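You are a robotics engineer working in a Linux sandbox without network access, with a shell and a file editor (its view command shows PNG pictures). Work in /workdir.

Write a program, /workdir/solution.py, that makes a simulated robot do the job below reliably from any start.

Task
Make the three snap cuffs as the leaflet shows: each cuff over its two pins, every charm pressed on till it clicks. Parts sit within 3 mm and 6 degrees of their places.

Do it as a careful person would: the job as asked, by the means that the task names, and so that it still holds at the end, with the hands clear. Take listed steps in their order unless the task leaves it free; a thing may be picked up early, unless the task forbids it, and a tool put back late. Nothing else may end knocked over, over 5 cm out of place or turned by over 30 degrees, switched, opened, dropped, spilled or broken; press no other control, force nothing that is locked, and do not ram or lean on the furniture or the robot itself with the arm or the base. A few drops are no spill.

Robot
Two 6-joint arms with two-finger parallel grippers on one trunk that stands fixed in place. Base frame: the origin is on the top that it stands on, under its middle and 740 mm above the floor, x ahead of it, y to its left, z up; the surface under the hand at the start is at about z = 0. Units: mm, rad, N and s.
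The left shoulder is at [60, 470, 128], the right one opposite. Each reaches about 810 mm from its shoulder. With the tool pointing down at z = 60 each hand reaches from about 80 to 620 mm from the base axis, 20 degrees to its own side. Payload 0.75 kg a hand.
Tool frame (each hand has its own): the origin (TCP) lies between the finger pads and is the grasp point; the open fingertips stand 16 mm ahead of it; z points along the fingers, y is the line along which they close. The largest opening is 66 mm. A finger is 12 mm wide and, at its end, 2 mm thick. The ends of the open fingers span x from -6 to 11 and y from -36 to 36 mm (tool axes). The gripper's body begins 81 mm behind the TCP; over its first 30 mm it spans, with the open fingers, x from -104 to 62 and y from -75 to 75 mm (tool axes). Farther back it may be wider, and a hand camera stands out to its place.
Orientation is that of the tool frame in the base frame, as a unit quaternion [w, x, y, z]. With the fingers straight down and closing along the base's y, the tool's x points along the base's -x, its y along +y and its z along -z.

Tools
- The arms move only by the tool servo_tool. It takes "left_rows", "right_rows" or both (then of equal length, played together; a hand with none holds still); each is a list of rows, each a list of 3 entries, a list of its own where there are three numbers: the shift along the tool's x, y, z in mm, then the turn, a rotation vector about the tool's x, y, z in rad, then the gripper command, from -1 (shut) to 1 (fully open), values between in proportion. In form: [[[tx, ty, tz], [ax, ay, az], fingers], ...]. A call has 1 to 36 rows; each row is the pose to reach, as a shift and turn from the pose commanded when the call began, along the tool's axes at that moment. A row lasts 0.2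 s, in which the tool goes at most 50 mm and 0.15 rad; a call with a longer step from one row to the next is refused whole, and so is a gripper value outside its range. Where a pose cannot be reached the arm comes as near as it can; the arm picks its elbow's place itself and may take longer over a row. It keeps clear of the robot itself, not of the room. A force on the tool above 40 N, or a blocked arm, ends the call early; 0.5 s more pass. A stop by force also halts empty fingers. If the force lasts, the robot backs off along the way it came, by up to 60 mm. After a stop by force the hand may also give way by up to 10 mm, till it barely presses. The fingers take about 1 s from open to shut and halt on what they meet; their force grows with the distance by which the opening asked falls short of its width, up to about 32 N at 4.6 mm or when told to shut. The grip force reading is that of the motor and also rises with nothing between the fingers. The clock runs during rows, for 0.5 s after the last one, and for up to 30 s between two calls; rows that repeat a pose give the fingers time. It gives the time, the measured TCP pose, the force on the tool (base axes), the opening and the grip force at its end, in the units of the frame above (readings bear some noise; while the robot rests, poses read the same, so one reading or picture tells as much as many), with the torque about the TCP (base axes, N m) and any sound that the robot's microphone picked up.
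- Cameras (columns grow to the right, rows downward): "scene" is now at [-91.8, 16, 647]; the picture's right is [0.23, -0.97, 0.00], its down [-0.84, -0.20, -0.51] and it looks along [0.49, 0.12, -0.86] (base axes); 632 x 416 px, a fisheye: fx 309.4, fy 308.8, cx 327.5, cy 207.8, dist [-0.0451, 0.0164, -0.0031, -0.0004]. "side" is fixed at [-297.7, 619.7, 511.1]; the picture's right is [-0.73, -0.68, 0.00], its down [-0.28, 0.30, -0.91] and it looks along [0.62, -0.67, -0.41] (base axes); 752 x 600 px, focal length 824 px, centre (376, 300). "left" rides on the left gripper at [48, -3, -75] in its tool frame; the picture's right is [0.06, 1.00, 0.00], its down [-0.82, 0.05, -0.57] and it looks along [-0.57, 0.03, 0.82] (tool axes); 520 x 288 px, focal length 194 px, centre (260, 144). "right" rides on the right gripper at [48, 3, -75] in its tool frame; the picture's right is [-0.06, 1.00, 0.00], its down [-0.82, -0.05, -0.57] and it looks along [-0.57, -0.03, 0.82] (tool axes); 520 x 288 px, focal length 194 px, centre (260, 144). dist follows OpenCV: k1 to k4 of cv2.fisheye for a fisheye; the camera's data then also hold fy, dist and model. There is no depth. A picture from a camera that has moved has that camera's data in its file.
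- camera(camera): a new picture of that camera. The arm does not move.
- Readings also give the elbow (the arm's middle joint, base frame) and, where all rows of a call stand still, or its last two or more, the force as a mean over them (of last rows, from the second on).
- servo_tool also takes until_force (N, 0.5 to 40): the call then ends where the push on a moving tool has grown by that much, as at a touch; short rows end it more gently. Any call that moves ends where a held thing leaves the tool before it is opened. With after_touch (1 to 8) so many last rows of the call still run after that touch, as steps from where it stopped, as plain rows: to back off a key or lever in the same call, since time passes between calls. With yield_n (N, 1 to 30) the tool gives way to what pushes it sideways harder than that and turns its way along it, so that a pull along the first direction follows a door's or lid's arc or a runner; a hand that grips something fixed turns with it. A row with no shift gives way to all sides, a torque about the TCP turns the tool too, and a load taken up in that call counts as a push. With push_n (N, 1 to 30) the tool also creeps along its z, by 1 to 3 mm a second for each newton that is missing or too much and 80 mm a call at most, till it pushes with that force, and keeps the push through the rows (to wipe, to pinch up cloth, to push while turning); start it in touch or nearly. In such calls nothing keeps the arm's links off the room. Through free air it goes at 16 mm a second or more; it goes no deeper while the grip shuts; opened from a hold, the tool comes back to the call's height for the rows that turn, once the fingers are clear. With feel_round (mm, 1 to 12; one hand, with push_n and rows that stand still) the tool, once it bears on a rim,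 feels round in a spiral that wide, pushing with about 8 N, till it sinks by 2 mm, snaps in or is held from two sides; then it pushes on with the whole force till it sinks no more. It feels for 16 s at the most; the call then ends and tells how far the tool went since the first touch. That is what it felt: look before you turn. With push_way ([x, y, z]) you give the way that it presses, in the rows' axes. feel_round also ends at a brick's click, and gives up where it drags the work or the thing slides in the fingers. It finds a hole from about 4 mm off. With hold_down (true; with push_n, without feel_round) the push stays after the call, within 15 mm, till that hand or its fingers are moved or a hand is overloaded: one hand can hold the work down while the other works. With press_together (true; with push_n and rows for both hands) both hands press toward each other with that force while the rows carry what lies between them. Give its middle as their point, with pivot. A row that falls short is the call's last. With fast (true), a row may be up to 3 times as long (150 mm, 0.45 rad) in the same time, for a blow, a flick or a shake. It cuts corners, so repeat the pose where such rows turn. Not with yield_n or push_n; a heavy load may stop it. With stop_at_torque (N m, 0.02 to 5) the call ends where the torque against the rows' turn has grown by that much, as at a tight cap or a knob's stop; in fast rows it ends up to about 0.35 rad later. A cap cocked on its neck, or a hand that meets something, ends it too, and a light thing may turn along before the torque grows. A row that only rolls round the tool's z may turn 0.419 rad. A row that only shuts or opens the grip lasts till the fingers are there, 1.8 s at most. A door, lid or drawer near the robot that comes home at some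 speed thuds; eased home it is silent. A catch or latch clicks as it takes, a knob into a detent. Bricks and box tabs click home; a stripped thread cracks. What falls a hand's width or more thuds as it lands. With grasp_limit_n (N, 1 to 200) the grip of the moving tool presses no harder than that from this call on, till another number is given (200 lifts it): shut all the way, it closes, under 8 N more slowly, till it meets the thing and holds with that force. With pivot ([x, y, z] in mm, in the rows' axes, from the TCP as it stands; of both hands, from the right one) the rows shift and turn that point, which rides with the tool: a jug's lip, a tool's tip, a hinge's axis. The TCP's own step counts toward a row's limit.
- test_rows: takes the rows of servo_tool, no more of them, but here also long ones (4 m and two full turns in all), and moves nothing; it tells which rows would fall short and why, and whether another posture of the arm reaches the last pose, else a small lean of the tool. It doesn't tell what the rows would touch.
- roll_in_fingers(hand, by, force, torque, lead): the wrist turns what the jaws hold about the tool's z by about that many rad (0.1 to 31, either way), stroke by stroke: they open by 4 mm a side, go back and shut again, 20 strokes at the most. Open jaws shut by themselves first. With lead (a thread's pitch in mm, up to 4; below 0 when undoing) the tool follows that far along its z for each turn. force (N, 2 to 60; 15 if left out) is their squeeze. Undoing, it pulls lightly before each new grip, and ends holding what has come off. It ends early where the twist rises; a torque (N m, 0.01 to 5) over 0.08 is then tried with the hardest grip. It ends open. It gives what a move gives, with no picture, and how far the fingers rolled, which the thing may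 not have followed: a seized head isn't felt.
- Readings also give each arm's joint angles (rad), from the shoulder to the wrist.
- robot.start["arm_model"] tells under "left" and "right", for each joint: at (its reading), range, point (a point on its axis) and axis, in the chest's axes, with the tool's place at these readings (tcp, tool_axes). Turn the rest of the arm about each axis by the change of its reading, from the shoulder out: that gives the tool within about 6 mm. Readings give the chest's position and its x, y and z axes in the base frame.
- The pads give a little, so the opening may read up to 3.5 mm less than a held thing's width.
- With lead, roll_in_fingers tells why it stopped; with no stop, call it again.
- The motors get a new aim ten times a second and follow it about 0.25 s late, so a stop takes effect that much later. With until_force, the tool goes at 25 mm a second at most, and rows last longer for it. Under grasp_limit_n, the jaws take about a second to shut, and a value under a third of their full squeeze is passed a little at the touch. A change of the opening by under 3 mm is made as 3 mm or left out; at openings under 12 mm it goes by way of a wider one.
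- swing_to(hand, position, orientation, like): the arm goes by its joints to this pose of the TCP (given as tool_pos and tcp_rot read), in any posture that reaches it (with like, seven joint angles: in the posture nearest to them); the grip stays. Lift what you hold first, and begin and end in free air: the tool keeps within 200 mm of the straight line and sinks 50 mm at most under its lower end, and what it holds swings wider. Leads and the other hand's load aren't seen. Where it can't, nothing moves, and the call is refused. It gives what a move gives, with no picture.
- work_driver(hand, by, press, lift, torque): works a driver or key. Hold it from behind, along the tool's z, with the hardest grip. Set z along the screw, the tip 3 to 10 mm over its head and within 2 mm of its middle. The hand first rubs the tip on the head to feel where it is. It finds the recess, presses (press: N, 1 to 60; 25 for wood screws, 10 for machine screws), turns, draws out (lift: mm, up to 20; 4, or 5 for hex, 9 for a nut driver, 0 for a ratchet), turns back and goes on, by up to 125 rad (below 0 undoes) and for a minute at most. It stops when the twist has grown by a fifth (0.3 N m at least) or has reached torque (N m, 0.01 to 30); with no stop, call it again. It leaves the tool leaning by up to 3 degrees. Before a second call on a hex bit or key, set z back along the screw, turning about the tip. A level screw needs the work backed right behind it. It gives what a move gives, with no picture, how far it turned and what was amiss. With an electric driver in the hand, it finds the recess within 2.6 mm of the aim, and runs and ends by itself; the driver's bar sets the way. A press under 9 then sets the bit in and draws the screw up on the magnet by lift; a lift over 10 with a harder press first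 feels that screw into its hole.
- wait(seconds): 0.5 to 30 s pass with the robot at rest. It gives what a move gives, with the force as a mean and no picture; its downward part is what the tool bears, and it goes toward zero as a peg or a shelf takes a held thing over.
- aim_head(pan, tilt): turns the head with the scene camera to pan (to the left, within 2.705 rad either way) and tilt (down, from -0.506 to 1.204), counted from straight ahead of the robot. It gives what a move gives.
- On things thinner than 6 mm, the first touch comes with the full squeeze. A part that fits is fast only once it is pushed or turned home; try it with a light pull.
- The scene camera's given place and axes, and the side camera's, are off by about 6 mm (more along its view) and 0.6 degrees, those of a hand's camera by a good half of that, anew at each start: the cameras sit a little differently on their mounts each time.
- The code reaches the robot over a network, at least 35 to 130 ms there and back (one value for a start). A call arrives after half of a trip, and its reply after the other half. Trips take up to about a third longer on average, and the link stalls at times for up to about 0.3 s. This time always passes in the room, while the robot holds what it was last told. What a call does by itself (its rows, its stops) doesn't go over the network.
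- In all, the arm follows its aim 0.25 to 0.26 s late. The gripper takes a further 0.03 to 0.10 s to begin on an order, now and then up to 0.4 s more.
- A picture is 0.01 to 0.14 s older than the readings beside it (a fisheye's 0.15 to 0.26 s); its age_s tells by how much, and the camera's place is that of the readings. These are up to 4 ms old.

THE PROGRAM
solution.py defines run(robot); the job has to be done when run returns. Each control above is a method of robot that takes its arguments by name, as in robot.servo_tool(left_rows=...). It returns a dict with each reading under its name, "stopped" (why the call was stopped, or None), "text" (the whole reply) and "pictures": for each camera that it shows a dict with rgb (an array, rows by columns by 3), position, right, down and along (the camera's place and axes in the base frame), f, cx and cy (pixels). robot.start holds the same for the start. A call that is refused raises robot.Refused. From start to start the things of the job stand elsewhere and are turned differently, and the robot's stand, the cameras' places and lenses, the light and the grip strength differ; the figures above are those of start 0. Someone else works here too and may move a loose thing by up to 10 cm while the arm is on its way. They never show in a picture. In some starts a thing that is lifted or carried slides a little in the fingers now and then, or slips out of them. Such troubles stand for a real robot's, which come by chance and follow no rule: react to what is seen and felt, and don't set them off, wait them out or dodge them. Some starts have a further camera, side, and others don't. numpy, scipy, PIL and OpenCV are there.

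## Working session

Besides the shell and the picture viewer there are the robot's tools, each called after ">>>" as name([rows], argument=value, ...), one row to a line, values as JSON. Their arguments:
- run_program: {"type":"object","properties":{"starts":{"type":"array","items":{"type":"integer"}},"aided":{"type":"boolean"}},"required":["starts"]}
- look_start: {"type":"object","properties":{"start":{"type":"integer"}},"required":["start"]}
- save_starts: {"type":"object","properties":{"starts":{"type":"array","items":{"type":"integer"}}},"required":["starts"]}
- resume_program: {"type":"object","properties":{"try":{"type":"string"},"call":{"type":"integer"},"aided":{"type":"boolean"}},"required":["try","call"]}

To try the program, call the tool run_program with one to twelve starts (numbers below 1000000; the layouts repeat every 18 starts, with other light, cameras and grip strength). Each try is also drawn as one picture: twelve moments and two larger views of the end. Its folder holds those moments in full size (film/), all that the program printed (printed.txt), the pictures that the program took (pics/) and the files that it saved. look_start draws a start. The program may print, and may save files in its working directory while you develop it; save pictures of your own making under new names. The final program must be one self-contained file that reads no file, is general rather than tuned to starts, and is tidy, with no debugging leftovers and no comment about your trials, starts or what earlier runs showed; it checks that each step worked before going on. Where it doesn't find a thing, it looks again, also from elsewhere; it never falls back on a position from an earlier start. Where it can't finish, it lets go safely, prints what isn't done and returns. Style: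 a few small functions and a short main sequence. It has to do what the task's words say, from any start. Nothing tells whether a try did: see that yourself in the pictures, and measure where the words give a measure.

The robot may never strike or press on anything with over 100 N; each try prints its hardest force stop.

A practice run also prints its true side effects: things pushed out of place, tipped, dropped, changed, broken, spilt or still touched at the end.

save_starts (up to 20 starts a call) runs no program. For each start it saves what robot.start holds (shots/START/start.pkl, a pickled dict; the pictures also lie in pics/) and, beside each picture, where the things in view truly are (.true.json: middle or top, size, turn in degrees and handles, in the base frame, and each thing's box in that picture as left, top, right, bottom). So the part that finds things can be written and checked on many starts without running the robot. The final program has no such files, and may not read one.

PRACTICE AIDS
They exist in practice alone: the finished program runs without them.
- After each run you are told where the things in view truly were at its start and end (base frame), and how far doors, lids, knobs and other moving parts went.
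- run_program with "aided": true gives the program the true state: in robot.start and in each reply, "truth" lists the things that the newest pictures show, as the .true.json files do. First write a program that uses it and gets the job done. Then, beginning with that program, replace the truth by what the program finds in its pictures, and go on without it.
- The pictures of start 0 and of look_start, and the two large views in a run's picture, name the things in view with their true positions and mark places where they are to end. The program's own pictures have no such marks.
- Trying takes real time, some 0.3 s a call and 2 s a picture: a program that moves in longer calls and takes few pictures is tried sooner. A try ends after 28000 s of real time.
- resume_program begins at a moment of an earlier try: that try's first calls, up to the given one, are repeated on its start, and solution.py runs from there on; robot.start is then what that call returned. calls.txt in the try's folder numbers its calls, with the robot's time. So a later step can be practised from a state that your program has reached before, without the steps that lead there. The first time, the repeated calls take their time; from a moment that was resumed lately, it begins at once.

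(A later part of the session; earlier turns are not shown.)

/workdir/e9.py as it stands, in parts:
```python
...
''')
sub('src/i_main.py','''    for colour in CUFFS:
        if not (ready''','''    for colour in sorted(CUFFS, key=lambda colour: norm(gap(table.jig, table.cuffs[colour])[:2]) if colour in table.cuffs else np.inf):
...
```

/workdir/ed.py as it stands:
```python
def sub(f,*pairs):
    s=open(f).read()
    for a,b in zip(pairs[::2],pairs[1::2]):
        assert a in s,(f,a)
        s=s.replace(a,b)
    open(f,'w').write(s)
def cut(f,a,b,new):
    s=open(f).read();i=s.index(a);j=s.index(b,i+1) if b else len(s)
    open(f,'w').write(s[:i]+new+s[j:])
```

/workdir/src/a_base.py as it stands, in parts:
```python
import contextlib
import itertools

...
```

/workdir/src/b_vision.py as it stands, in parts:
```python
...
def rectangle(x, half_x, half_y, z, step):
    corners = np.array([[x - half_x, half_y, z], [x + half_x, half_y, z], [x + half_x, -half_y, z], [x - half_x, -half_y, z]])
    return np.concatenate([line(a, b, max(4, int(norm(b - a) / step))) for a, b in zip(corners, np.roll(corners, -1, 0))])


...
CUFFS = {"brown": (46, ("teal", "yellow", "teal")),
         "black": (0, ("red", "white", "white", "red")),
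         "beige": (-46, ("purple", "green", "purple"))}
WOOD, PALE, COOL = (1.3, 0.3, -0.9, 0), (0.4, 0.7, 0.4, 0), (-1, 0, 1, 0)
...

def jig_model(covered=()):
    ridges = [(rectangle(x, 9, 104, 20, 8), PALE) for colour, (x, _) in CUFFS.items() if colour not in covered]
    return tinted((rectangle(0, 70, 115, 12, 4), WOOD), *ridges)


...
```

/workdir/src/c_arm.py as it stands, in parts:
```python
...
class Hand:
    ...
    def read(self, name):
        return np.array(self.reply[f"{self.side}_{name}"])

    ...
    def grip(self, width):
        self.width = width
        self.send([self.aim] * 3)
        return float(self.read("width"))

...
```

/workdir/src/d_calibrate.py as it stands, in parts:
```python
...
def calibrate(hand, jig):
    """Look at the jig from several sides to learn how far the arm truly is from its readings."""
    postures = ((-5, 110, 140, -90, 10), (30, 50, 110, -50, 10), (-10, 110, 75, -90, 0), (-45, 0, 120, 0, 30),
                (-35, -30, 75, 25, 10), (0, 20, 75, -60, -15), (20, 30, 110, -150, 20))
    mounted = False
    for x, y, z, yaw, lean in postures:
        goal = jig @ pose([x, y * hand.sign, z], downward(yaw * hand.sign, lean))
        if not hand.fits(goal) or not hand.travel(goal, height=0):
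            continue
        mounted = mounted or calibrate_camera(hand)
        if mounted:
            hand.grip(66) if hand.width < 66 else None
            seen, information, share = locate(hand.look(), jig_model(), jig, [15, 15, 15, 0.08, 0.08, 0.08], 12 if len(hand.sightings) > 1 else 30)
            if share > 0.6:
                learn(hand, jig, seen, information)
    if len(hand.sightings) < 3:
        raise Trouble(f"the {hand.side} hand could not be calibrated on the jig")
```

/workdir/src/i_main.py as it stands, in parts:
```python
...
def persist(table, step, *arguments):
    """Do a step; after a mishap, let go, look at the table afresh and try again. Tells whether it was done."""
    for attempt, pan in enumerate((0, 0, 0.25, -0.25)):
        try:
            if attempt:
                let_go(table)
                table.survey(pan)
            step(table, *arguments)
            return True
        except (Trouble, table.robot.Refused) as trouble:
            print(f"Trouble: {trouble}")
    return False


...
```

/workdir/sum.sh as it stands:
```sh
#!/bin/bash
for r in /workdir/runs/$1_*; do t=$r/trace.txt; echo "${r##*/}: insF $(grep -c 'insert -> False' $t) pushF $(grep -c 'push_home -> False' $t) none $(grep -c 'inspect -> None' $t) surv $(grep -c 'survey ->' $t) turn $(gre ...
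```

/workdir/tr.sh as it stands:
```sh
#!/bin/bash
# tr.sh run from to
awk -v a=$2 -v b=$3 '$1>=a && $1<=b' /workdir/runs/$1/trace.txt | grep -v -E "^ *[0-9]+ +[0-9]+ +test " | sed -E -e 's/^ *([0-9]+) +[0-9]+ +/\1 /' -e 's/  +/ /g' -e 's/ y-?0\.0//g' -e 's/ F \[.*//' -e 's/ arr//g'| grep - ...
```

```bash
cd /workdir; python - <<'E'
from ed import *
sub('src/b_vision.py','''def jig_model(covered=()):
    ridges = [(rectangle(x, 9, 104, 20, 8), PALE) for colour, (x, _) in CUFFS.items() if colour not in covered]''','''def jig_model():
    ridges = [(rectangle(x, 9, 104, 20, 8), PALE) for x, _ in CUFFS.values()]''')
sub('src/d_calibrate.py',"""            hand.grip(66) if hand.width < 66 else None
""","""            if hand.width < 66:
                hand.grip(66)
""")
sub('src/i_main.py',"(0, 0, 0.25, -0.25)","(0, 0, 0.25, -0.25, 0)")
sub('src/a_base.py',"import contextlib\n",'''"""Make three snap cuffs: lay each cuff over its pins on the jig, then press its charms on in the leaflet's order.

The head camera gives a rough map of the table. Each hand learns its arm's errors from the jig, and
measures every cuff, charm and socket with its own camera just before it touches them.
"""
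import contextlib
''')
E
grep -n "covered" src/[a-i]*.py; cat src/[a-i]_*.py > /tmp/all.py; python - <<'E'
import ast,collections
s=open('/tmp/all.py').read();t=ast.parse(s)
use=collections.Counter()
for n in ast.walk(t):
    if isinstance(n,ast.Name) and isinstance(n.ctx,ast.Load): use[n.id]+=1
    if isinstance(n,ast.Attribute) and isinstance(n.ctx,ast.Load): use[n.attr]+=1
for n in ast.walk(t):
    if isinstance(n,(ast.FunctionDef,ast.ClassDef)) and not use[n.name]: print('unused def',n.name)
    if isinstance(n,ast.Attribute) and isinstance(n.ctx,ast.Store) and not use[n.attr]: print('unused attr',n.attr)
    if isinstance(n,ast.FunctionDef):
        loc={x.id for x in ast.walk(n) if isinstance(x,ast.Name) and isinstance(x.ctx,ast.Load)}
        for a in n.args.args:
            if a.arg not in loc: print('unused arg',n.name,a.arg)
        for x in ast.walk(n):
            if isinstance(x,ast.Name) and isinstance(x.ctx,ast.Store) and x.id not in loc and x.id!='_': print('unused local',n.name,x.id)
for n in t.body:
    if isinstance(n,ast.Assign):
        for x in ast.walk(n):
            if isinstance(x,ast.Name) and isinstance(x.ctx,ast.Store) and not use[x.id]: print('unused const',x.id)
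print(len(s.split('\n')),max(map(len,s.split('\n'))),sum(len(l)>140 for l in s.split('\n')))
E
./mk
```

```text
unused arg lying eye
unused arg lower_cuff table
unused def run
unused def __init__
unused def __init__
unused def __init__
unused def __init__
unused def __init__
unused def __init__
1268 156 8
```

>>> run_program(starts=[72,73,74,75,76,77,78,79,80,81,82,83], aided=true)

```text
start 72: the program ran to its end; ended at 944 s after 641 calls; force stops 0; side effects: none; picture: runs/034_start72/film.png
truly, at the start (base frame, mm): brown leather cuff middle [356.0, 185.0, 20.0], turned 19.0 degrees; black leather cuff middle [328.0, 265.0, 20.0], turned 19.0 degrees; beige leather cuff middle [342.0, 225.0, 20.0], turned 19.0 degrees; teal snap charm middle [324.0, 4.0, 19.0], turned 10.0 degrees; yellow snap charm middle [164.0, -53.0, 7.0], turned -123.0 degrees; teal snap charm middle [438.0, -206.0, 7.0], turned -95.0 degrees; red snap charm middle [348.0, -277.0, 15.0], turned -75.0 degrees; white snap charm middle [299.0, -130.0, 13.0], turned -133.0 degrees; white snap charm middle [157.0, -115.0, 7.0], turned 87.0 degrees; red snap charm middle [183.0, 37.0, 7.0], turned -165.0 degrees; purple snap charm middle [281.0, 15.0, 19.0], turned 57.0 degrees; green snap charm middle [458.0, -375.0, 7.0], turned 90.0 degrees; purple snap charm middle [321.0, -405.0, 7.0], turned -180.0 degrees; charm board middle [279.0, -251.0, 7.0], turned -96.0 degrees; cuff rest middle [342.0, 225.0, 8.0], turned -71.0 degrees; cuff leaflet middle [576.0, 95.0, 133.0], turned -89.0 degrees
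truly, at the end (base frame, mm): brown leather cuff middle [352.0, -11.0, 24.0], turned -90.0 degrees; black leather cuff middle [305.0, -10.0, 24.0], turned -90.0 degrees; beige leather cuff middle [260.0, -11.0, 24.0], turned -90.0 degrees; teal snap charm middle [352.0, -45.0, 31.0], turned -61.0 degrees; yellow snap charm middle [352.0, -11.0, 31.0], turned -127.0 degrees; teal snap charm middle [352.0, 23.0, 31.0], turned -71.0 degrees; red snap charm middle [305.0, -61.0, 31.0], turned -78.0 degrees; white snap charm middle [305.0, 7.0, 31.0], turned 108.0 degrees; white snap charm middle [305.0, -27.0, 31.0], turned 87.0 degrees; red snap charm middle [305.0, 41.0, 31.0], turned -164.0 degrees; purple snap charm middle [260.0, -45.0, 31.0], turned -21.0 degrees; green snap charm middle [260.0, -11.0, 31.0], turned 144.0 degrees; purple snap charm middle [260.0, 23.0, 31.0], turned -125.0 degrees; white round bead middle [329.0, 464.0, 15.0], turned 90.0 degrees; teal round bead middle [291.0, 464.0, 15.0], turned 90.0 degrees; black round bead middle [329.0, 502.0, 15.0], turned 90.0 degrees
Trouble: a charm is no longer where it was seen
All three cuffs are made.
calls 641 tests 94 clock 944.2 cpu 23 snaps 10

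start 73: the program ran to its end; ended at 1023 s after 693 calls; force stops 0; side effects: none; picture: runs/034_start73/film.png
truly, at the start (base frame, mm): brown leather cuff middle [194.0, 170.0, 20.0], turned -6.0 degrees; black leather cuff middle [203.0, 254.0, 20.0], turned -6.0 degrees; beige leather cuff middle [199.0, 212.0, 20.0], turned -6.0 degrees; teal snap charm middle [186.0, -5.0, 7.0], turned -165.0 degrees; yellow snap charm middle [148.0, -177.0, 7.0], turned -133.0 degrees; teal snap charm middle [423.0, -219.0, 7.0], turned 67.0 degrees; red snap charm middle [155.0, -231.0, 7.0], turned -25.0 degrees; white snap charm middle [411.0, -56.0, 7.0], turned 175.0 degrees; white snap charm middle [160.0, 42.0, 7.0], turned -36.0 degrees; red snap charm middle [95.0, 23.0, 7.0], turned -139.0 degrees; purple snap charm middle [433.0, -118.0, 7.0], turned -71.0 degrees; green snap charm middle [357.0, -415.0, 7.0], turned -27.0 degrees; purple snap charm middle [285.0, -20.0, 19.0], turned -175.0 degrees; charm board middle [310.0, -245.0, 7.0], turned -90.0 degrees; cuff rest middle [199.0, 212.0, 8.0], turned -96.0 degrees; cuff leaflet middle [607.0, -101.0, 133.0], turned -101.0 degrees
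truly, at the end (base frame, mm): brown leather cuff middle [350.0, -11.0, 24.0], turned -90.0 degrees; black leather cuff middle [304.0, -9.0, 24.0], turned -90.0 degrees; beige leather cuff middle [260.0, -10.0, 24.0], turned -90.0 degrees; teal snap charm middle [350.0, -45.0, 31.0], turned 119.0 degrees; yellow snap charm middle [350.0, -11.0, 31.0], turned -148.0 degrees; teal snap charm middle [350.0, 23.0, 31.0], turned 93.0 degrees; red snap charm middle [304.0, -60.0, 31.0], turned -44.0 degrees; white snap charm middle [304.0, 8.0, 31.0], turned -169.0 degrees; white snap charm middle [304.0, -26.0, 31.0], turned -20.0 degrees; red snap charm middle [304.0, 42.0, 31.0], turned 139.0 degrees; purple snap charm middle [260.0, 24.0, 31.0], turned -45.0 degrees; green snap charm middle [260.0, -10.0, 31.0], turned 32.0 degrees; purple snap charm middle [260.0, -44.0, 31.0], turned -113.0 degrees; red letter bead middle [291.0, 502.0, 15.0], turned -90.0 degrees; purple letter bead middle [253.0, 464.0, 15.0], turned -90.0 degrees; blue letter bead middle [291.0, 426.0, 15.0], turned -90.0 degrees
Trouble: the left hand could not be calibrated on the jig
Trouble: a thing slipped out of the left hand
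All three cuffs are made.
calls 693 tests 91 clock 1022.9 cpu 30 snaps 10

start 74: the program ran to its end; ended at 855 s after 558 calls; force stops 0; side effects: none; picture: runs/034_start74/film.png
truly, at the start (base frame, mm): brown leather cuff middle [466.0, 197.0, 20.0], turned 16.0 degrees; black leather cuff middle [443.0, 278.0, 20.0], turned 16.0 degrees; beige leather cuff middle [455.0, 237.0, 20.0], turned 16.0 degrees; teal snap charm middle [120.0, -271.0, 7.0], turned 133.0 degrees; yellow snap charm middle [430.0, -217.0, 7.0], turned 179.0 degrees; teal snap charm middle [195.0, -112.0, 7.0], turned -50.0 degrees; red snap charm middle [404.0, -169.0, 7.0], turned 82.0 degrees; white snap charm middle [240.0, 57.0, 19.0], turned 15.0 degrees; white snap charm middle [131.0, -54.0, 7.0], turned -30.0 degrees; red snap charm middle [254.0, -281.0, 15.0], turned -23.0 degrees; purple snap charm middle [398.0, 44.0, 7.0], turned 74.0 degrees; green snap charm middle [254.0, -162.0, 7.0], turned -17.0 degrees; purple snap charm middle [429.0, -5.0, 7.0], turned -95.0 degrees; cuff rest middle [455.0, 237.0, 8.0], turned -74.0 degrees; cuff leaflet middle [586.0, -105.0, 133.0], turned -95.0 degrees; charm board middle [286.0, -264.0, 7.0], turned -83.0 degrees
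truly, at the end (base frame, mm): brown leather cuff middle [351.0, -10.0, 24.0], turned -90.0 degrees; black leather cuff middle [305.0, -11.0, 24.0], turned -90.0 degrees; beige leather cuff middle [259.0, -11.0, 24.0], turned -90.0 degrees; teal snap charm middle [351.0, 24.0, 31.0], turned 120.0 degrees; yellow snap charm middle [351.0, -10.0, 31.0], turned -141.0 degrees; teal snap charm middle [351.0, -44.0, 31.0], turned -49.0 degrees; red snap charm middle [305.0, 40.0, 31.0], turned 106.0 degrees; white snap charm middle [305.0, -28.0, 31.0], turned -85.0 degrees; white snap charm middle [305.0, 6.0, 31.0], turned -76.0 degrees; red snap charm middle [305.0, -62.0, 31.0], turned 8.0 degrees; purple snap charm middle [260.0, -45.0, 31.0], turned 27.0 degrees; green snap charm middle [259.0, -11.0, 31.0], turned -8.0 degrees; purple snap charm middle [259.0, 23.0, 31.0], turned -64.0 degrees; teal round bead middle [291.0, 464.0, 15.0], turned 90.0 degrees; white round bead middle [329.0, 464.0, 15.0], turned 90.0 degrees; red letter bead middle [291.0, 502.0, 15.0], turned -90.0 degrees
All three cuffs are made.
calls 558 tests 78 clock 854.5 cpu 21 snaps 10

start 75: the program ran to its end; ended at 974 s after 645 calls; force stops 0; side effects: none; picture: runs/034_start75/film.png
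truly, at the start (base frame, mm): brown leather cuff middle [393.0, 197.0, 20.0], turned -9.0 degrees; black leather cuff middle [406.0, 280.0, 20.0], turned -9.0 degrees; beige leather cuff middle [399.0, 239.0, 20.0], turned -9.0 degrees; teal snap charm middle [462.0, -96.0, 7.0], turned -110.0 degrees; yellow snap charm middle [409.0, -184.0, 7.0], turned -25.0 degrees; teal snap charm middle [404.0, -363.0, 8.0], turned 107.0 degrees; red snap charm middle [201.0, 24.0, 7.0], turned -82.0 degrees; white snap charm middle [186.0, -216.0, 7.0], turned 124.0 degrees; white snap charm middle [292.0, -321.0, 15.0], turned -128.0 degrees; red snap charm middle [68.0, -162.0, 7.0], turned -33.0 degrees; purple snap charm middle [213.0, -129.0, 7.0], turned 84.0 degrees; green snap charm middle [387.0, -288.0, 15.0], turned -128.0 degrees; purple snap charm middle [467.0, -221.0, 7.0], turned -122.0 degrees; cuff rest middle [399.0, 239.0, 8.0], turned -99.0 degrees; charm board middle [327.0, -291.0, 7.0], turned -99.0 degrees; orange letter bead middle [329.0, 388.0, 15.0], turned -90.0 degrees
truly, at the end (base frame, mm): brown leather cuff middle [351.0, -11.0, 24.0], turned -90.0 degrees; black leather cuff middle [305.0, -10.0, 24.0], turned -90.0 degrees; beige leather cuff middle [258.0, -11.0, 24.0], turned -90.0 degrees; teal snap charm middle [351.0, -45.0, 31.0], turned -97.0 degrees; yellow snap charm middle [351.0, -11.0, 31.0], turned -6.0 degrees; teal snap charm middle [351.0, 23.0, 31.0], turned -103.0 degrees; red snap charm middle [305.0, 41.0, 31.0], turned -74.0 degrees; white snap charm middle [305.0, -27.0, 31.0], turned 137.0 degrees; white snap charm middle [305.0, 7.0, 31.0], turned -48.0 degrees; red snap charm middle [306.0, -61.0, 31.0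], turned -107.0 degrees; purple snap charm middle [258.0, -45.0, 31.0], turned 98.0 degrees; green snap charm middle [258.0, -11.0, 31.0], turned -145.0 degrees; purple snap charm middle [258.0, 23.0, 31.0], turned -68.0 degrees; red letter bead middle [291.0, 502.0, 15.0], turned -90.0 degrees; blue letter bead middle [291.0, 426.0, 15.0], turned -90.0 degrees; purple letter bead middle [253.0, 464.0, 15.0], turned -90.0 degrees
All three cuffs are made.
calls 645 tests 85 clock 973.8 cpu 22 snaps 10

start 76: the program ran to its end; ended at 940 s after 648 calls; force stops 0; side effects: none; picture: runs/034_start76/film.png
truly, at the start (base frame, mm): brown leather cuff middle [324.0, 172.0, 20.0], turned -16.0 degrees; black leather cuff middle [347.0, 252.0, 20.0], turned -16.0 degrees; beige leather cuff middle [336.0, 212.0, 20.0], turned -16.0 degrees; teal snap charm middle [407.0, -18.0, 7.0], turned -116.0 degrees; yellow snap charm middle [179.0, -102.0, 7.0], turned -38.0 degrees; teal snap charm middle [328.0, -213.0, 7.0], turned -71.0 degrees; red snap charm middle [436.0, -374.0, 7.0], turned 178.0 degrees; white snap charm middle [68.0, -265.0, 7.0], turned -63.0 degrees; white snap charm middle [395.0, -201.0, 7.0], turned 42.0 degrees; red snap charm middle [195.0, 14.0, 7.0], turned -177.0 degrees; purple snap charm middle [384.0, -366.0, 7.0], turned -64.0 degrees; green snap charm middle [265.0, -146.0, 15.0], turned 96.0 degrees; purple snap charm middle [211.0, -15.0, 7.0], turned 48.0 degrees; charm board middle [206.0, -221.0, 7.0], turned -78.0 degrees; cuff rest middle [336.0, 212.0, 8.0], turned -106.0 degrees; cuff leaflet middle [610.0, -87.0, 133.0], turned -96.0 degrees
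truly, at the end (base frame, mm): brown leather cuff middle [351.0, -11.0, 24.0], turned -90.0 degrees; black leather cuff middle [304.0, -10.0, 24.0], turned -90.0 degrees; beige leather cuff middle [259.0, -11.0, 24.0], turned -90.0 degrees; teal snap charm middle [351.0, 23.0, 31.0], turned -105.0 degrees; yellow snap charm middle [351.0, -11.0, 31.0], turned -50.0 degrees; teal snap charm middle [351.0, -45.0, 31.0], turned -59.0 degrees; red snap charm middle [304.0, -61.0, 31.0], turned -136.0 degrees; white snap charm middle [304.0, -27.0, 31.0], turned -157.0 degrees; white snap charm middle [304.0, 7.0, 31.0], turned 67.0 degrees; red snap charm middle [304.0, 41.0, 31.0], turned -164.0 degrees; purple snap charm middle [259.0, -45.0, 31.0], turned -16.0 degrees; green snap charm middle [259.0, -11.0, 31.0], turned 87.0 degrees; purple snap charm middle [259.0, 23.0, 31.0], turned -173.0 degrees; red letter bead middle [291.0, 502.0, 15.0], turned -90.0 degrees; purple letter bead middle [253.0, 464.0, 15.0], turned -90.0 degrees; blue letter bead middle [291.0, 426.0, 15.0], turned -90.0 degrees
Trouble: a thing slipped out of the left hand
All three cuffs are made.
calls 648 tests 84 clock 939.6 cpu 26 snaps 10

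start 77: the program ran to its end; ended at 843 s after 576 calls; force stops 0; side effects: none; picture: runs/034_start77/film.png
truly, at the start (base frame, mm): brown leather cuff middle [241.0, 123.0, 20.0], turned 19.0 degrees; black leather cuff middle [214.0, 203.0, 20.0], turned 19.0 degrees; beige leather cuff middle [228.0, 163.0, 20.0], turned 19.0 degrees; teal snap charm middle [232.0, -33.0, 19.0], turned -32.0 degrees; yellow snap charm middle [405.0, -97.0, 7.0], turned -145.0 degrees; teal snap charm middle [301.0, -419.0, 7.0], turned 37.0 degrees; red snap charm middle [95.0, -158.0, 7.0], turned -46.0 degrees; white snap charm middle [98.0, -78.0, 7.0], turned 60.0 degrees; white snap charm middle [388.0, 68.0, 7.0], turned 15.0 degrees; red snap charm middle [144.0, -87.0, 7.0], turned 132.0 degrees; purple snap charm middle [234.0, -426.0, 7.0], turned -155.0 degrees; green snap charm middle [282.0, -146.0, 19.0], turned 1.0 degrees; purple snap charm middle [215.0, -472.0, 7.0], turned 2.0 degrees; black round bead middle [317.0, 452.0, 15.0], turned 90.0 degrees; black round bead middle [279.0, 452.0, 15.0], turned 90.0 degrees; pen leaflet middle [539.0, 600.0, 133.0], turned -90.0 degrees
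truly, at the end (base frame, mm): brown leather cuff middle [302.0, -61.0, 24.0], turned -90.0 degrees; black leather cuff middle [254.0, -60.0, 24.0], turned -90.0 degrees; beige leather cuff middle [209.0, -60.0, 24.0], turned -90.0 degrees; teal snap charm middle [302.0, -95.0, 31.0], turned -109.0 degrees; yellow snap charm middle [302.0, -61.0, 31.0], turned -117.0 degrees; teal snap charm middle [302.0, -27.0, 31.0], turned 80.0 degrees; red snap charm middle [254.0, -111.0, 31.0], turned -101.0 degrees; white snap charm middle [254.0, -77.0, 31.0], turned -10.0 degrees; white snap charm middle [254.0, -43.0, 31.0], turned -2.0 degrees; red snap charm middle [255.0, -9.0, 31.0], turned 90.0 degrees; purple snap charm middle [209.0, -26.0, 31.0], turned -96.0 degrees; green snap charm middle [209.0, -60.0, 31.0], turned 88.0 degrees; purple snap charm middle [209.0, -94.0, 31.0], turned 73.0 degrees; black round bead middle [317.0, 452.0, 15.0], turned 90.0 degrees; black round bead middle [279.0, 452.0, 15.0], turned 90.0 degrees; white round bead middle [279.0, 414.0, 15.0], turned 90.0 degrees
All three cuffs are made.
calls 576 tests 75 clock 842.8 cpu 21 snaps 10

start 78: the program ran to its end; ended at 858 s after 598 calls; force stops 0; side effects: none; picture: runs/034_start78/film.png
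truly, at the start (base frame, mm): brown leather cuff middle [398.0, 206.0, 20.0], turned 7.0 degrees; black leather cuff middle [389.0, 289.0, 20.0], turned 7.0 degrees; beige leather cuff middle [394.0, 247.0, 20.0], turned 7.0 degrees; teal snap charm middle [426.0, -301.0, 8.0], turned -44.0 degrees; yellow snap charm middle [132.0, -70.0, 7.0], turned -62.0 degrees; teal snap charm middle [480.0, -131.0, 7.0], turned 110.0 degrees; red snap charm middle [475.0, -274.0, 7.0], turned 138.0 degrees; white snap charm middle [434.0, -25.0, 7.0], turned 113.0 degrees; white snap charm middle [188.0, 118.0, 7.0], turned 0.0 degrees; red snap charm middle [135.0, -242.0, 7.0], turned 6.0 degrees; purple snap charm middle [171.0, -353.0, 7.0], turned -43.0 degrees; green snap charm middle [466.0, -177.0, 7.0], turned 112.0 degrees; purple snap charm middle [197.0, -172.0, 7.0], turned -153.0 degrees; charm board middle [334.0, -255.0, 7.0], turned -84.0 degrees; cuff rest middle [394.0, 247.0, 8.0], turned -83.0 degrees; cuff leaflet middle [624.0, -31.0, 133.0], turned -92.0 degrees
truly, at the end (base frame, mm): brown leather cuff middle [350.0, -11.0, 24.0], turned -90.0 degrees; black leather cuff middle [306.0, -9.0, 24.0], turned -90.0 degrees; beige leather cuff middle [259.0, -11.0, 24.0], turned -90.0 degrees; teal snap charm middle [350.0, 23.0, 31.0], turned -18.0 degrees; yellow snap charm middle [350.0, -11.0, 31.0], turned -111.0 degrees; teal snap charm middle [350.0, -45.0, 31.0], turned 128.0 degrees; red snap charm middle [306.0, 42.0, 31.0], turned -135.0 degrees; white snap charm middle [306.0, 8.0, 31.0], turned 103.0 degrees; white snap charm middle [306.0, -26.0, 31.0], turned 8.0 degrees; red snap charm middle [306.0, -60.0, 31.0], turned 8.0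 degrees; purple snap charm middle [259.0, 23.0, 31.0], turned -18.0 degrees; green snap charm middle [259.0, -11.0, 31.0], turned 141.0 degrees; purple snap charm middle [259.0, -45.0, 31.0], turned -135.0 degrees; white round bead middle [329.0, 464.0, 15.0], turned 90.0 degrees; teal round bead middle [291.0, 464.0, 15.0], turned 90.0 degrees; black round bead middle [329.0, 502.0, 15.0], turned 90.0 degrees
Trouble: a charm is no longer where it was seen
All three cuffs are made.
calls 598 tests 84 clock 857.5 cpu 21 snaps 10

start 79: the program ran to its end; ended at 1018 s after 671 calls; force stops 0; side effects: none; picture: runs/034_start79/film.png
truly, at the start (base frame, mm): brown leather cuff middle [297.0, 181.0, 20.0], turned -20.0 degrees; black leather cuff middle [325.0, 260.0, 20.0], turned -20.0 degrees; beige leather cuff middle [311.0, 220.0, 20.0], turned -20.0 degrees; teal snap charm middle [323.0, -370.0, 7.0], turned -2.0 degrees; yellow snap charm middle [490.0, -306.0, 7.0], turned 83.0 degrees; teal snap charm middle [103.0, 24.0, 7.0], turned 53.0 degrees; red snap charm middle [325.0, -138.0, 7.0], turned 134.0 degrees; white snap charm middle [437.0, -116.0, 7.0], turned -18.0 degrees; white snap charm middle [179.0, -78.0, 7.0], turned -70.0 degrees; red snap charm middle [67.0, -132.0, 7.0], turned 48.0 degrees; purple snap charm middle [416.0, 76.0, 7.0], turned 118.0 degrees; green snap charm middle [429.0, -196.0, 7.0], turned -11.0 degrees; purple snap charm middle [460.0, 10.0, 7.0], turned -74.0 degrees; cuff rest middle [311.0, 220.0, 8.0], turned -110.0 degrees; cuff leaflet middle [625.0, 11.0, 133.0], turned -80.0 degrees; charm board middle [328.0, -250.0, 7.0], turned -86.0 degrees
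truly, at the end (base frame, mm): brown leather cuff middle [350.0, -10.0, 24.0], turned -90.0 degrees; black leather cuff middle [305.0, -11.0, 24.0], turned -90.0 degrees; beige leather cuff middle [259.0, -11.0, 24.0], turned -90.0 degrees; teal snap charm middle [350.0, 24.0, 31.0], turned 38.0 degrees; yellow snap charm middle [350.0, -10.0, 31.0], turned 119.0 degrees; teal snap charm middle [350.0, -44.0, 31.0], turned 127.0 degrees; red snap charm middle [305.0, 40.0, 31.0], turned 36.0 degrees; white snap charm middle [305.0, 6.0, 31.0], turned 1.0 degrees; white snap charm middle [305.0, -28.0, 31.0], turned -69.0 degrees; red snap charm middle [305.0, -62.0, 31.0], turned -42.0 degrees; purple snap charm middle [259.0, -45.0, 31.0], turned 81.0 degrees; green snap charm middle [259.0, -11.0, 31.0], turned -28.0 degrees; purple snap charm middle [259.0, 23.0, 31.0], turned -56.0 degrees; red letter bead middle [291.0, 502.0, 15.0], turned -90.0 degrees; blue letter bead middle [291.0, 426.0, 15.0], turned -90.0 degrees; purple letter bead middle [253.0, 464.0, 15.0], turned -90.0 degrees
Trouble: a charm could not be gripped
All three cuffs are made.
calls 671 tests 95 clock 1018.4 cpu 25 snaps 10

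start 80: the program ran to its end; ended at 1069 s after 709 calls; force stops 0; side effects: none; picture: runs/034_start80/film.png
truly, at the start (base frame, mm): brown leather cuff middle [232.0, 203.0, 20.0], turned -9.0 degrees; black leather cuff middle [246.0, 286.0, 20.0], turned -9.0 degrees; beige leather cuff middle [239.0, 244.0, 20.0], turned -9.0 degrees; teal snap charm middle [312.0, -338.0, 7.0], turned 169.0 degrees; yellow snap charm middle [482.0, -368.0, 7.0], turned -82.0 degrees; teal snap charm middle [449.0, -111.0, 7.0], turned 180.0 degrees; red snap charm middle [74.0, -298.0, 7.0], turned -12.0 degrees; white snap charm middle [158.0, 37.0, 7.0], turned 144.0 degrees; white snap charm middle [405.0, -134.0, 7.0], turned -60.0 degrees; red snap charm middle [59.0, -149.0, 7.0], turned 145.0 degrees; purple snap charm middle [188.0, -67.0, 7.0], turned -70.0 degrees; green snap charm middle [324.0, -91.0, 19.0], turned -151.0 degrees; purple snap charm middle [361.0, -274.0, 15.0], turned 130.0 degrees; black round bead middle [367.0, 502.0, 15.0], turned 90.0 degrees; pink letter bead middle [367.0, 426.0, 15.0], turned -90.0 degrees; white round bead middle [329.0, 464.0, 15.0], turned 90.0 degrees
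truly, at the end (base frame, mm): brown leather cuff middle [351.0, -11.0, 24.0], turned -90.0 degrees; black leather cuff middle [305.0, -10.0, 24.0], turned -90.0 degrees; beige leather cuff middle [259.0, -11.0, 24.0], turned -90.0 degrees; teal snap charm middle [351.0, -45.0, 31.0], turned -165.0 degrees; yellow snap charm middle [351.0, -11.0, 31.0], turned -39.0 degrees; teal snap charm middle [351.0, 23.0, 31.0], turned -164.0 degrees; red snap charm middle [74.0, -298.0, 7.0], turned -12.0 degrees; white snap charm middle [305.0, -27.0, 31.0], turned 172.0 degrees; white snap charm middle [305.0, 7.0, 31.0], turned -41.0 degrees; red snap charm middle [305.0, -61.0, 31.0], turned 51.0 degrees; purple snap charm middle [259.0, -45.0, 31.0], turned -76.0 degrees; green snap charm middle [259.0, -11.0, 31.0], turned -79.0 degrees; purple snap charm middle [259.0, 23.0, 31.0], turned 149.0 degrees; teal round bead middle [291.0, 464.0, 15.0], turned 90.0 degrees; red letter bead middle [291.0, 502.0, 15.0], turned -90.0 degrees; blue letter bead middle [291.0, 426.0, 15.0], turned -90.0 degrees
Trouble: a charm could not be gripped
Trouble: a charm could not be gripped
Trouble: a charm could not be gripped
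Trouble: a charm could not be gripped
Trouble: a charm could not be gripped
Not done: the red charm on the black cuff
calls 709 tests 116 clock 1069.3 cpu 27 snaps 9

start 81: the program ran to its end; ended at 2745 s after 1834 calls; force stops 0; side effects: none; picture: runs/034_start81/film.png
truly, at the start (base frame, mm): brown leather cuff middle [292.0, 196.0, 20.0], turned -5.0 degrees; black leather cuff middle [300.0, 280.0, 20.0], turned -5.0 degrees; beige leather cuff middle [296.0, 238.0, 20.0], turned -5.0 degrees; teal snap charm middle [425.0, -6.0, 7.0], turned -48.0 degrees; yellow snap charm middle [158.0, -124.0, 7.0], turned 122.0 degrees; teal snap charm middle [498.0, -161.0, 7.0], turned 83.0 degrees; red snap charm middle [288.0, -156.0, 7.0], turned 77.0 degrees; white snap charm middle [216.0, 66.0, 7.0], turned -157.0 degrees; white snap charm middle [401.0, -112.0, 7.0], turned -19.0 degrees; red snap charm middle [370.0, 14.0, 19.0], turned 138.0 degrees; purple snap charm middle [424.0, -261.0, 7.0], turned 38.0 degrees; green snap charm middle [160.0, -307.0, 7.0], turned 132.0 degrees; purple snap charm middle [173.0, -358.0, 7.0], turned 168.0 degrees; charm board middle [310.0, -245.0, 7.0], turned -90.0 degrees; cuff rest middle [296.0, 238.0, 8.0], turned -95.0 degrees; cuff leaflet middle [588.0, 112.0, 133.0], turned -80.0 degrees
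truly, at the end (base frame, mm): brown leather cuff middle [351.0, -11.0, 24.0], turned -90.0 degrees; black leather cuff middle [305.0, -11.0, 24.0], turned -90.0 degrees; beige leather cuff middle [259.0, -9.0, 24.0], turned -90.0 degrees; teal snap charm middle [351.0, 23.0, 31.0], turned -44.0 degrees; yellow snap charm middle [351.0, -11.0, 31.0], turned 121.0 degrees; teal snap charm middle [351.0, -45.0, 31.0], turned 59.0 degrees; red snap charm middle [305.0, -62.0, 31.0], turned -105.0 degrees; white snap charm middle [305.0, -28.0, 31.0], turned 132.0 degrees; white snap charm middle [305.0, 6.0, 31.0], turned -15.0 degrees; red snap charm middle [151.0, 180.0, 10.0], turned 105.0 degrees; purple snap charm middle [259.0, -43.0, 31.0], turned 78.0 degrees; green snap charm middle [259.0, -9.0, 31.0], turned 173.0 degrees; purple snap charm middle [259.0, 25.0, 31.0], turned -167.0 degrees; teal round bead middle [291.0, 464.0, 15.0], turned 90.0 degrees; red letter bead middle [291.0, 502.0, 15.0], turned -90.0 degrees; white round bead middle [329.0, 464.0, 15.0], turned 90.0 degrees
Trouble: a charm is no longer where it was seen
Trouble: no red charm was found
Trouble: no red charm was found
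Trouble: no red charm was found
Trouble: no red charm was found
Not done: the red charm on the black cuff
calls 1834 tests 442 clock 2745.0 cpu 145 snaps 9

start 82: the program ran to its end; ended at 1035 s after 691 calls; force stops 0; side effects: none; picture: runs/034_start82/film.png
truly, at the start (base frame, mm): brown leather cuff middle [361.0, 200.0, 20.0], turned -12.0 degrees; black leather cuff middle [379.0, 282.0, 20.0], turned -12.0 degrees; beige leather cuff middle [370.0, 241.0, 20.0], turned -12.0 degrees; teal snap charm middle [435.0, -186.0, 7.0], turned -118.0 degrees; yellow snap charm middle [120.0, -216.0, 7.0], turned 38.0 degrees; teal snap charm middle [369.0, -381.0, 7.0], turned -169.0 degrees; red snap charm middle [319.0, -182.0, 15.0], turned 121.0 degrees; white snap charm middle [420.0, -226.0, 7.0], turned 9.0 degrees; white snap charm middle [153.0, -94.0, 7.0], turned 144.0 degrees; red snap charm middle [209.0, 75.0, 7.0], turned -15.0 degrees; purple snap charm middle [453.0, -287.0, 7.0], turned 70.0 degrees; green snap charm middle [425.0, -22.0, 7.0], turned -50.0 degrees; purple snap charm middle [141.0, -140.0, 7.0], turned 135.0 degrees; charm board middle [306.0, -231.0, 7.0], turned -94.0 degrees; cuff rest middle [370.0, 241.0, 8.0], turned -102.0 degrees; orange letter bead middle [329.0, 388.0, 15.0], turned -90.0 degrees
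truly, at the end (base frame, mm): brown leather cuff middle [351.0, -11.0, 24.0], turned -90.0 degrees; black leather cuff middle [305.0, -10.0, 24.0], turned -90.0 degrees; beige leather cuff middle [259.0, -11.0, 24.0], turned -90.0 degrees; teal snap charm middle [351.0, -45.0, 31.0], turned -83.0 degrees; yellow snap charm middle [351.0, -11.0, 31.0], turned 6.0 degrees; teal snap charm middle [351.0, 23.0, 31.0], turned -125.0 degrees; red snap charm middle [305.0, -61.0, 31.0], turned -135.0 degrees; white snap charm middle [305.0, 7.0, 31.0], turned 38.0 degrees; white snap charm middle [305.0, -27.0, 31.0], turned 169.0 degrees; red snap charm middle [305.0, 41.0, 31.0], turned -54.0 degrees; purple snap charm middle [259.0, 23.0, 31.0], turned 114.0 degrees; green snap charm middle [259.0, -11.0, 31.0], turned -35.0 degrees; purple snap charm middle [259.0, -45.0, 31.0], turned 111.0 degrees; red letter bead middle [291.0, 502.0, 15.0], turned -90.0 degrees; blue letter bead middle [291.0, 426.0, 15.0], turned -90.0 degrees; purple letter bead middle [253.0, 464.0, 15.0], turned -90.0 degrees
All three cuffs are made.
calls 691 tests 100 clock 1034.5 cpu 25 snaps 10

start 83: the program ran to its end; ended at 1024 s after 674 calls; force stops 0; side effects: none; picture: runs/034_start83/film.png
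truly, at the start (base frame, mm): brown leather cuff middle [310.0, 207.0, 20.0], turned 10.0 degrees; black leather cuff middle [295.0, 290.0, 20.0], turned 10.0 degrees; beige leather cuff middle [302.0, 248.0, 20.0], turned 10.0 degrees; teal snap charm middle [354.0, -331.0, 7.0], turned 133.0 degrees; yellow snap charm middle [214.0, -88.0, 7.0], turned -137.0 degrees; teal snap charm middle [408.0, -105.0, 7.0], turned -104.0 degrees; red snap charm middle [330.0, -29.0, 19.0], turned 137.0 degrees; white snap charm middle [147.0, -94.0, 7.0], turned -24.0 degrees; white snap charm middle [414.0, 29.0, 7.0], turned -143.0 degrees; red snap charm middle [118.0, -146.0, 7.0], turned 173.0 degrees; purple snap charm middle [275.0, -249.0, 15.0], turned -81.0 degrees; green snap charm middle [183.0, -177.0, 7.0], turned 44.0 degrees; purple snap charm middle [154.0, -309.0, 7.0], turned -56.0 degrees; charm board middle [306.0, -235.0, 7.0], turned -86.0 degrees; cuff rest middle [302.0, 248.0, 8.0], turned -80.0 degrees; cuff leaflet middle [603.0, -114.0, 133.0], turned -92.0 degrees
truly, at the end (base frame, mm): brown leather cuff middle [351.0, -11.0, 24.0], turned -90.0 degrees; black leather cuff middle [305.0, -10.0, 24.0], turned -90.0 degrees; beige leather cuff middle [259.0, -11.0, 24.0], turned -90.0 degrees; teal snap charm middle [351.0, 23.0, 31.0], turned 165.0 degrees; yellow snap charm middle [351.0, -11.0, 31.0], turned -86.0 degrees; teal snap charm middle [351.0, -45.0, 31.0], turned -95.0 degrees; red snap charm middle [305.0, -61.0, 31.0], turned -164.0 degrees; white snap charm middle [305.0, -27.0, 31.0], turned -10.0 degrees; white snap charm middle [305.0, 7.0, 31.0], turned -132.0 degrees; red snap charm middle [305.0, 41.0, 31.0],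 turned 131.0 degrees; purple snap charm middle [259.0, -45.0, 31.0], turned -64.0 degrees; green snap charm middle [259.0, -11.0, 31.0], turned 56.0 degrees; purple snap charm middle [259.0, 23.0, 31.0], turned -46.0 degrees; teal round bead middle [291.0, 464.0, 15.0], turned 90.0 degrees; white round bead middle [329.0, 464.0, 15.0], turned 90.0 degrees; red letter bead middle [291.0, 502.0, 15.0], turned -90.0 degrees
All three cuffs are made.
calls 674 tests 89 clock 1023.5 cpu 23 snaps 10
```

```bash
cd /workdir; ./sum.sh 034; n=$(grep -m1 "set_charm  black 3" runs/034_start80/trace.txt | awk '{print $1}'); ./tr.sh 034_start80 $n $((n+75)) "spot|rim |park" 150 | head -50
```

```text
034_start72: insF 0 pushF 0 none 0 surv 2 turn 0 stage 4 missgrip 0 oor 0 stop 0; 
034_start73: insF 1 pushF 0 none 0 surv 3 turn 0 stage 2 missgrip 0 oor 0 stop 1; 
034_start74: insF 0 pushF 0 none 0 surv 1 turn 0 stage 2 missgrip 0 oor 0 stop 0; 
034_start75: insF 1 pushF 0 none 0 surv 1 turn 0 stage 3 missgrip 0 oor 0 stop 0; 
034_start76: insF 1 pushF 0 none 0 surv 2 turn 1 stage 2 missgrip 0 oor 7 stop 1; 
034_start77: insF 0 pushF 0 none 0 surv 1 turn 0 stage 2 missgrip 0 oor 0 stop 0; 
034_start78: insF 1 pushF 0 none 0 surv 2 turn 0 stage 1 missgrip 0 oor 0 stop 0; 
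034_start79: insF 0 pushF 0 none 3 surv 2 turn 1 stage 3 missgrip 0 oor 0 stop 0; 
034_start80: insF 0 pushF 0 none 0 surv 5 turn 0 stage 2 missgrip 0 oor 12 stop 0; 
034_start81: insF 0 pushF 0 none 38 surv 10 turn 2 stage 3 missgrip 0 oor 0 stop 0; 
034_start82: insF 1 pushF 0 none 9 surv 1 turn 1 stage 2 missgrip 0 oor 0 stop 0; 
034_start83: insF 1 pushF 0 none 1 surv 1 turn 0 stage 2 missgrip 0 oor 0 stop 0; 
397 insert -> True
397 set_charm black 3
397 fetch red
397 inspect [ 66. -294. 12.]
399 approach -> R yaw 118 (30) lean -12
403 inspect -> Charm(red T(63.3 -286.3 9.5 t0) n2) TRUE red [74.0, -298.0, 7.0] t0
403 fetch -> Charm(red T(63.3 -286.3 9.5 t0) n2)
403 pick Charm(red T(63.3 -286.3 9.5 t0) n2) 
406 approach -> R yaw 134 (45) lean -12
407 grip -> 32 33.20
407 close_on R T(63.3 -286.3 9.5 t0)
409 settle -> [-0.8 0.1 0.4 0.3 0. 0.4]
410 >> right hand out of reach, approached as far as the arm can: row 4 (row 4: the arm would meet the robot's body; short by 6
410 move T(63.2 -286.1 4.5 y-46.1 t12) miss [-1.9 -0.8 -6. -0.2 0.2 0.4]
411 move T(65.1 -285.3 25.6 y-46.4 t12) miss [ 1.4 2.8 2.7 0.5 -0.5 -0.2]
414 approach -> R yaw 164 (75) lean -12
415 grip -> 32 33.20
415 close_on R T(63.3 -286.3 9.5 t0)
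419 settle -> [-0.1 0. 0.4 -0.1 -0.1 -0.2]
420 >> right hand out of reach, approached as far as the arm can: row 4 (row 4: the arm would meet the robot's body; short by 5
420 move T(62.7 -286.6 4.5 y-16.1 t12) miss [-1.2 -0.8 -5. -0.1 0. -0.2]
421 move T(63.9 -285.8 24.5 y-15.8 t12) miss [ 0.9 2.6 4. 0.7 -0.1 0.2]
422 push_aside Charm(red T(63.3 -286.3 9.5 t0) n2) R
424 pick !! Ungrippable('a charm could not be gripped')
424 set_charm !! Ungrippable('a charm could not be gripped')
424 let_go 
427 move T(300.0 -470.0 260.0 y180.0 t0) miss [-0.4 1. 4.9 -1. -1.3 0.3]
430 survey -> v430 T(302.0 -4.0 0.0 y-1.5 t0) (66,-294,0.0) (186,-146,0.0) (188,-60,0.0) (268,-22,0.5) (268,14,0.4) (298,-130,0.4) (302,-106,0.7) (302
430 set_charm black 3
430 fetch red
430 inspect [ 66. -294. 12.]
432 move T(68.6 -298.8 56.8 y-62.0 t12) miss [-0.7 4.7 2.5 0.4 0.8 -0.3]
432 approach -> R yaw 118 (30) lean -12
436 inspect -> Charm(red T(63.3 -286.2 9.5 t0) n2) TRUE red [74.0, -298.0, 7.0] t0
436 fetch -> Charm(red T(63.3 -286.2 9.5 t0) n2)
436 pick Charm(red T(63.3 -286.2 9.5 t0) n2) 
439 approach -> R yaw 134 (45) lean -12
440 grip -> 32 33.20
440 close_on R T(63.3 -286.2 9.5 t0)
443 settle -> [ 0.4 0.1 -0.7 -0.1 -0. -0.1]
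444 >> right hand out of reach, approached as far as the arm can: row 4 (row 4: the arm would meet the robot's body; short by 6
444 move T(63.0 -286.2 4.5 y-46.0 t12) miss [-1.6 -1.2 -6.3 -0.2 0.1 0. ]
445 move T(64.7 -285.0 25.8 y-46.0 t12) miss [ 1.1 4. 3.4 0.8 -0.3 -0.1]
448 approach -> R yaw 164 (75) lean -12
449 grip -> 32 33.20
449 close_on R T(63.3 -286.2 9.5 t0)
451 settle -> [ 0.6 -0.1 -0.6 -0.1 -0.1 -0.2]
452 >> right hand out of reach, approached as far as the arm can: row 4 (row 4: the arm would meet the robot's body; short by 5
452 move T(62.4 -286.4 4.5 y-16.0 t12) miss [-0.6 -1.5 -5.3 -0.3 0.2 -0.1]
453 move T(63.0 -284.9 24.8 y-15.9 t12) miss [ 2. 3.8 3.4 0.5 -0.4 -0.2]
```

```bash
cd /workdir; n=$(grep -m1 "set_charm  black 3" runs/034_start81/trace.txt | awk '{print $1}'); ./tr.sh 034_start81 $n $((n+200)) "spot|rim |park|settle|grip|move|close_on|set_down" 150 | head -70
```

```text
559 insert -> True
559 set_charm black 3
559 fetch red
559 inspect [ 442. -272. 12.]
561 approach -> R yaw 27 (0) lean 0
568 inspect -> Charm(purple T(429.5 -266.1 9.5 t0) n3) TRUE purple [424.0, -261.0, 7.0] t0
568 inspect [ 182. -370. 12.]
570 approach -> R yaw 39 (0) lean 0
577 inspect -> Charm(purple T(177.9 -360.6 9.5 t0) n3) TRUE purple [173.0, -358.0, 7.0] t0
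582 survey -> v582 T(312.0 -14.0 0.0 t0) (152,178,0.0) (174,-314,0.0) (182,-370,0.0) (264,4,0.6) (276,-32,0.5) (276,2,0.4) (288,-34,0.4) (288,2,0.4) (
582 inspect [152. 178. 12.]
584 approach -> L yaw -73 (0) lean 0
591 inspect -> Charm(red T(153.6 174.7 9.5 t0) n3) TRUE red [148.0, 180.0, 4.0] t0
591 fetch -> Charm(red T(153.6 174.7 9.5 t0) n3)
591 pick Charm(red T(153.6 174.7 9.5 t0) n3) 
593 approach -> L yaw -72 (0) lean 0
604 approach -> L yaw -42 (30) lean 0
607 pick !! Trouble('a charm is no longer where it was seen')
607 set_charm !! Trouble('a charm is no longer where it was seen')
607 let_go 
612 survey -> v612 T(312.0 -14.0 0.0 t0) (152,178,0.0) (174,-314,0.0) (182,-370,0.0) (264,4,0.6) (276,-32,0.5) (276,2,0.4) (288,-34,0.4) (288,2,0.4) (
612 set_charm black 3
612 fetch red
612 inspect [152. 178. 12.]
614 approach -> L yaw -73 (0) lean 0
615 inspect -> None TRUE red [151.0, 180.0, 10.0] t90
615 inspect [ 174. -314. 12.]
619 approach -> R yaw 54 (0) lean 0
626 inspect -> Charm(green T(165.3 -309.1 9.5 t0) n3) TRUE green [160.0, -307.0, 7.0] t0
626 inspect [276. 2. 12.]
628 approach -> R yaw 65 (0) lean 0
629 inspect -> None TRUE white [305.0, 6.0, 31.0] t0
629 inspect [288. 2. 12.]
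631 approach -> R yaw 64 (0) lean 0
632 inspect -> None TRUE white [305.0, 6.0, 31.0] t0
632 inspect [288. -34. 12.]
634 approach -> R yaw 62 (0) lean 0
635 inspect -> None TRUE white [305.0, -28.0, 31.0] t0
635 inspect [ 442. -272. 12.]
637 approach -> R yaw 27 (0) lean 0
644 inspect -> Charm(purple T(429.6 -266.1 9.5 t0) n3) TRUE purple [424.0, -261.0, 7.0] t0
644 inspect [276. -32. 12.]
646 approach -> R yaw 64 (0) lean 0
647 inspect -> None TRUE white [305.0, -28.0, 31.0] t0
647 inspect [384. -14. 12.]
649 approach -> R yaw 55 (0) lean -12
659 inspect -> None TRUE yellow [351.0, -11.0, 31.0] t0
659 inspect [ 182. -370. 12.]
661 approach -> R yaw 39 (0) lean 0
668 inspect -> Charm(purple T(177.9 -360.5 9.5 t0) n3) TRUE purple [173.0, -358.0, 7.0] t0
668 inspect [264. 4. 12.]
670 approach -> R yaw 67 (0) lean 0
671 inspect -> None TRUE white [305.0, 6.0, 31.0] t0
676 survey -> v676 T(312.0 -14.0 0.0 t0) (168,-318,0.0) (182,-370,0.0) (310,112,0.4) (312,-142,0.4) (326,38,0.4) (384,-50,0.4) (384,22,0.4) (442,-272,
676 inspect [ 442. -272. 12.]
678 approach -> R yaw 27 (0) lean 0
685 inspect -> Charm(purple T(429.6 -266.2 9.5 t0) n3) TRUE purple [424.0, -261.0, 7.0] t0
685 inspect [ 182. -370. 12.]
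687 approach -> R yaw 39 (0) lean 0
694 inspect -> Charm(purple T(177.9 -360.5 9.5 t0) n3) TRUE purple [173.0, -358.0, 7.0] t0
694 inspect [ 168. -318. 12.]
696 approach -> R yaw 55 (0) lean 0
703 inspect -> Charm(green T(165.0 -309.3 9.5 t0) n3) TRUE green [160.0, -307.0, 7.0] t0
705 approach -> R yaw 23 (0) lean 0
709 approach -> R yaw 47 (0) lean 0
711 inspect [307.8 -53.7 9.4]
713 approach -> R yaw 59 (0) lean 0
714 inspect -> None TRUE red [305.0, -62.0, 31.0] t0
714 inspect [307.7 -16.4 10. ]
716 approach -> R yaw 61 (0) lean 0
```

```bash
cd /workdir; n=$(grep -m1 " stage " runs/034_start81/trace.txt | awk '{print $1}'); ./tr.sh 034_start81 $((n-8)) $((n+12)) "spot|rim |park" 150 | head -30;  ./tr.sh 034_start81 591 607 "park" 150; grep -h -o -E "TRUE [a-z]+ \[[^]]*, [0-5]\.0\] t[0-9]+" runs/0[23]*/trace.txt | sort | uniq -c | head -20
```

```text
67 move T(376.4 10.9 16.8 y-175.4 t0) miss [ 1.1 -1.5 0.1 -0. -0.1 0.1]
73 settle -> [ 0. 0.4 -0.6 0.1 0.3 -0. ]
74 grip -> 0 17.20
74 close_on -> T(-0.3 -0.0 -4.4 y-175.4 t0)
75 move T(376.2 10.8 42.4 y-175.4 t0) miss [-0.3 -0.8 -5.6 0.4 0.4 0. ]
75 pick -> [L T(-0.3 -0.0 -4.4 y-175.4 t0)]
75 stage L T(-0.3 -0.0 -4.4 y-175.4 t0)
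77 approach -> L yaw -67 (0) lean -0
77 set_down L T(-0.3 -0.0 -4.4 y-175.4 t0) [206. 128. 6.]
79 move T(205.9 128.3 3.6 y113.1 t0) miss [-0.3 0.7 -2.3 0.5 0.2 0.2]
80 move T(206.2 127.6 5.9 y112.9 t1) miss [ 0.1 -0. -0.2 0. -0. -0. ]
81 grip -> 30 30.40
82 stage -> [Charm(None T(206.0 128.0 9.5 t0) n0) -66.91]
82 lay_cuff brown
82 pick_cuff brown False
82 reach_cuff brown False
84 reach_cuff -> [L T(-0.0 -0.0 -2.0 y180.0 t0) T(300.0 194.0 16.0 y-5.0 t0) T(358.0 -14.0 20.0 y-90.0 t0)]
85 rings -> v85 brown T(297.5 192.8 16.0 y-5.1 t0) [-2.5 -1.2 -0. -0. -0.4 -0.1] 0.87
86 settle -> [-0. -0.2 -0.2 -0. -0.3 0.2]
87 rings -> v87 brown T(297.5 192.5 16.0 y-5.3 t1) [ 0. -0.4 0. -0. -0.1 -0.1] 0.86
591 spot -> v591 [[ 1. -2. 0.]]
591 rim -> [v585 v588 v591] T(153.6 174.7 6.6 t2) [ 0.6 -2.3 -5.4] 0.97
591 inspect -> Charm(red T(153.6 174.7 9.5 t0) n3) TRUE red [148.0, 180.0, 4.0] t0
591 fetch -> Charm(red T(153.6 174.7 9.5 t0) n3)
591 pick Charm(red T(153.6 174.7 9.5 t0) n3) 
593 approach -> L yaw -72 (0) lean 0
594 grip -> 32 30.40
594 close_on L T(153.6 174.7 9.5 t0)
595 spot -> v595 [[0. 1. 0.]] lying
595 rim -> [v595] T(153.3 175.2 9.5 t1) [-0.3 -0.5 0. ] 1.00
598 settle -> [-0.3 -0.5 -0.6 0. 0.2 -0. ]
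599 move T(153.3 175.2 4.5 y107.5 t0) miss [-0.5 0.3 0.1 0.1 0.1 0.1]
599 settle -> [-0.5 0.3 0.1 0.1 0.1 0.1]
600 grip -> 0 12.70
601 grip -> 32 31.50
604 approach -> L yaw -42 (30) lean 0
605 grip -> 32 31.50
605 close_on L T(153.6 174.7 9.5 t0)
606 spot -> v606 [] lying
607 close_on !! Trouble('a charm is no longer where it was seen')
607 pick !! Trouble('a charm is no longer where it was seen')
607 set_charm !! Trouble('a charm is no longer where it was seen')
607 let_go 
      2 TRUE green [194.0, -92.0, 4.0] t0
      2 TRUE purple [162.0, -98.0, 4.0] t0
      1 TRUE purple [312.0, -304.0, 4.0] t0
      1 TRUE purple [420.0, 81.0, 4.0] t0
      2 TRUE purple [469.0, 49.0, 4.0] t0
      1 TRUE red [148.0, 180.0, 4.0] t0
      1 TRUE red [163.0, 123.0, 4.0] t0
      1 TRUE red [202.0, -149.0, 4.0] t0
      1 TRUE teal [361.0, -244.0, 4.0] t0
      1 TRUE teal [376.0, -346.0, 4.0] t0
      2 TRUE teal [424.0, 114.0, 4.0] t0
      1 TRUE white [155.0, -164.0, 4.0] t0
      1 TRUE white [185.0, -282.0, 4.0] t0
      1 TRUE white [188.0, -214.0, 4.0] t0
      1 TRUE white [217.0, -151.0, 4.0] t0
```

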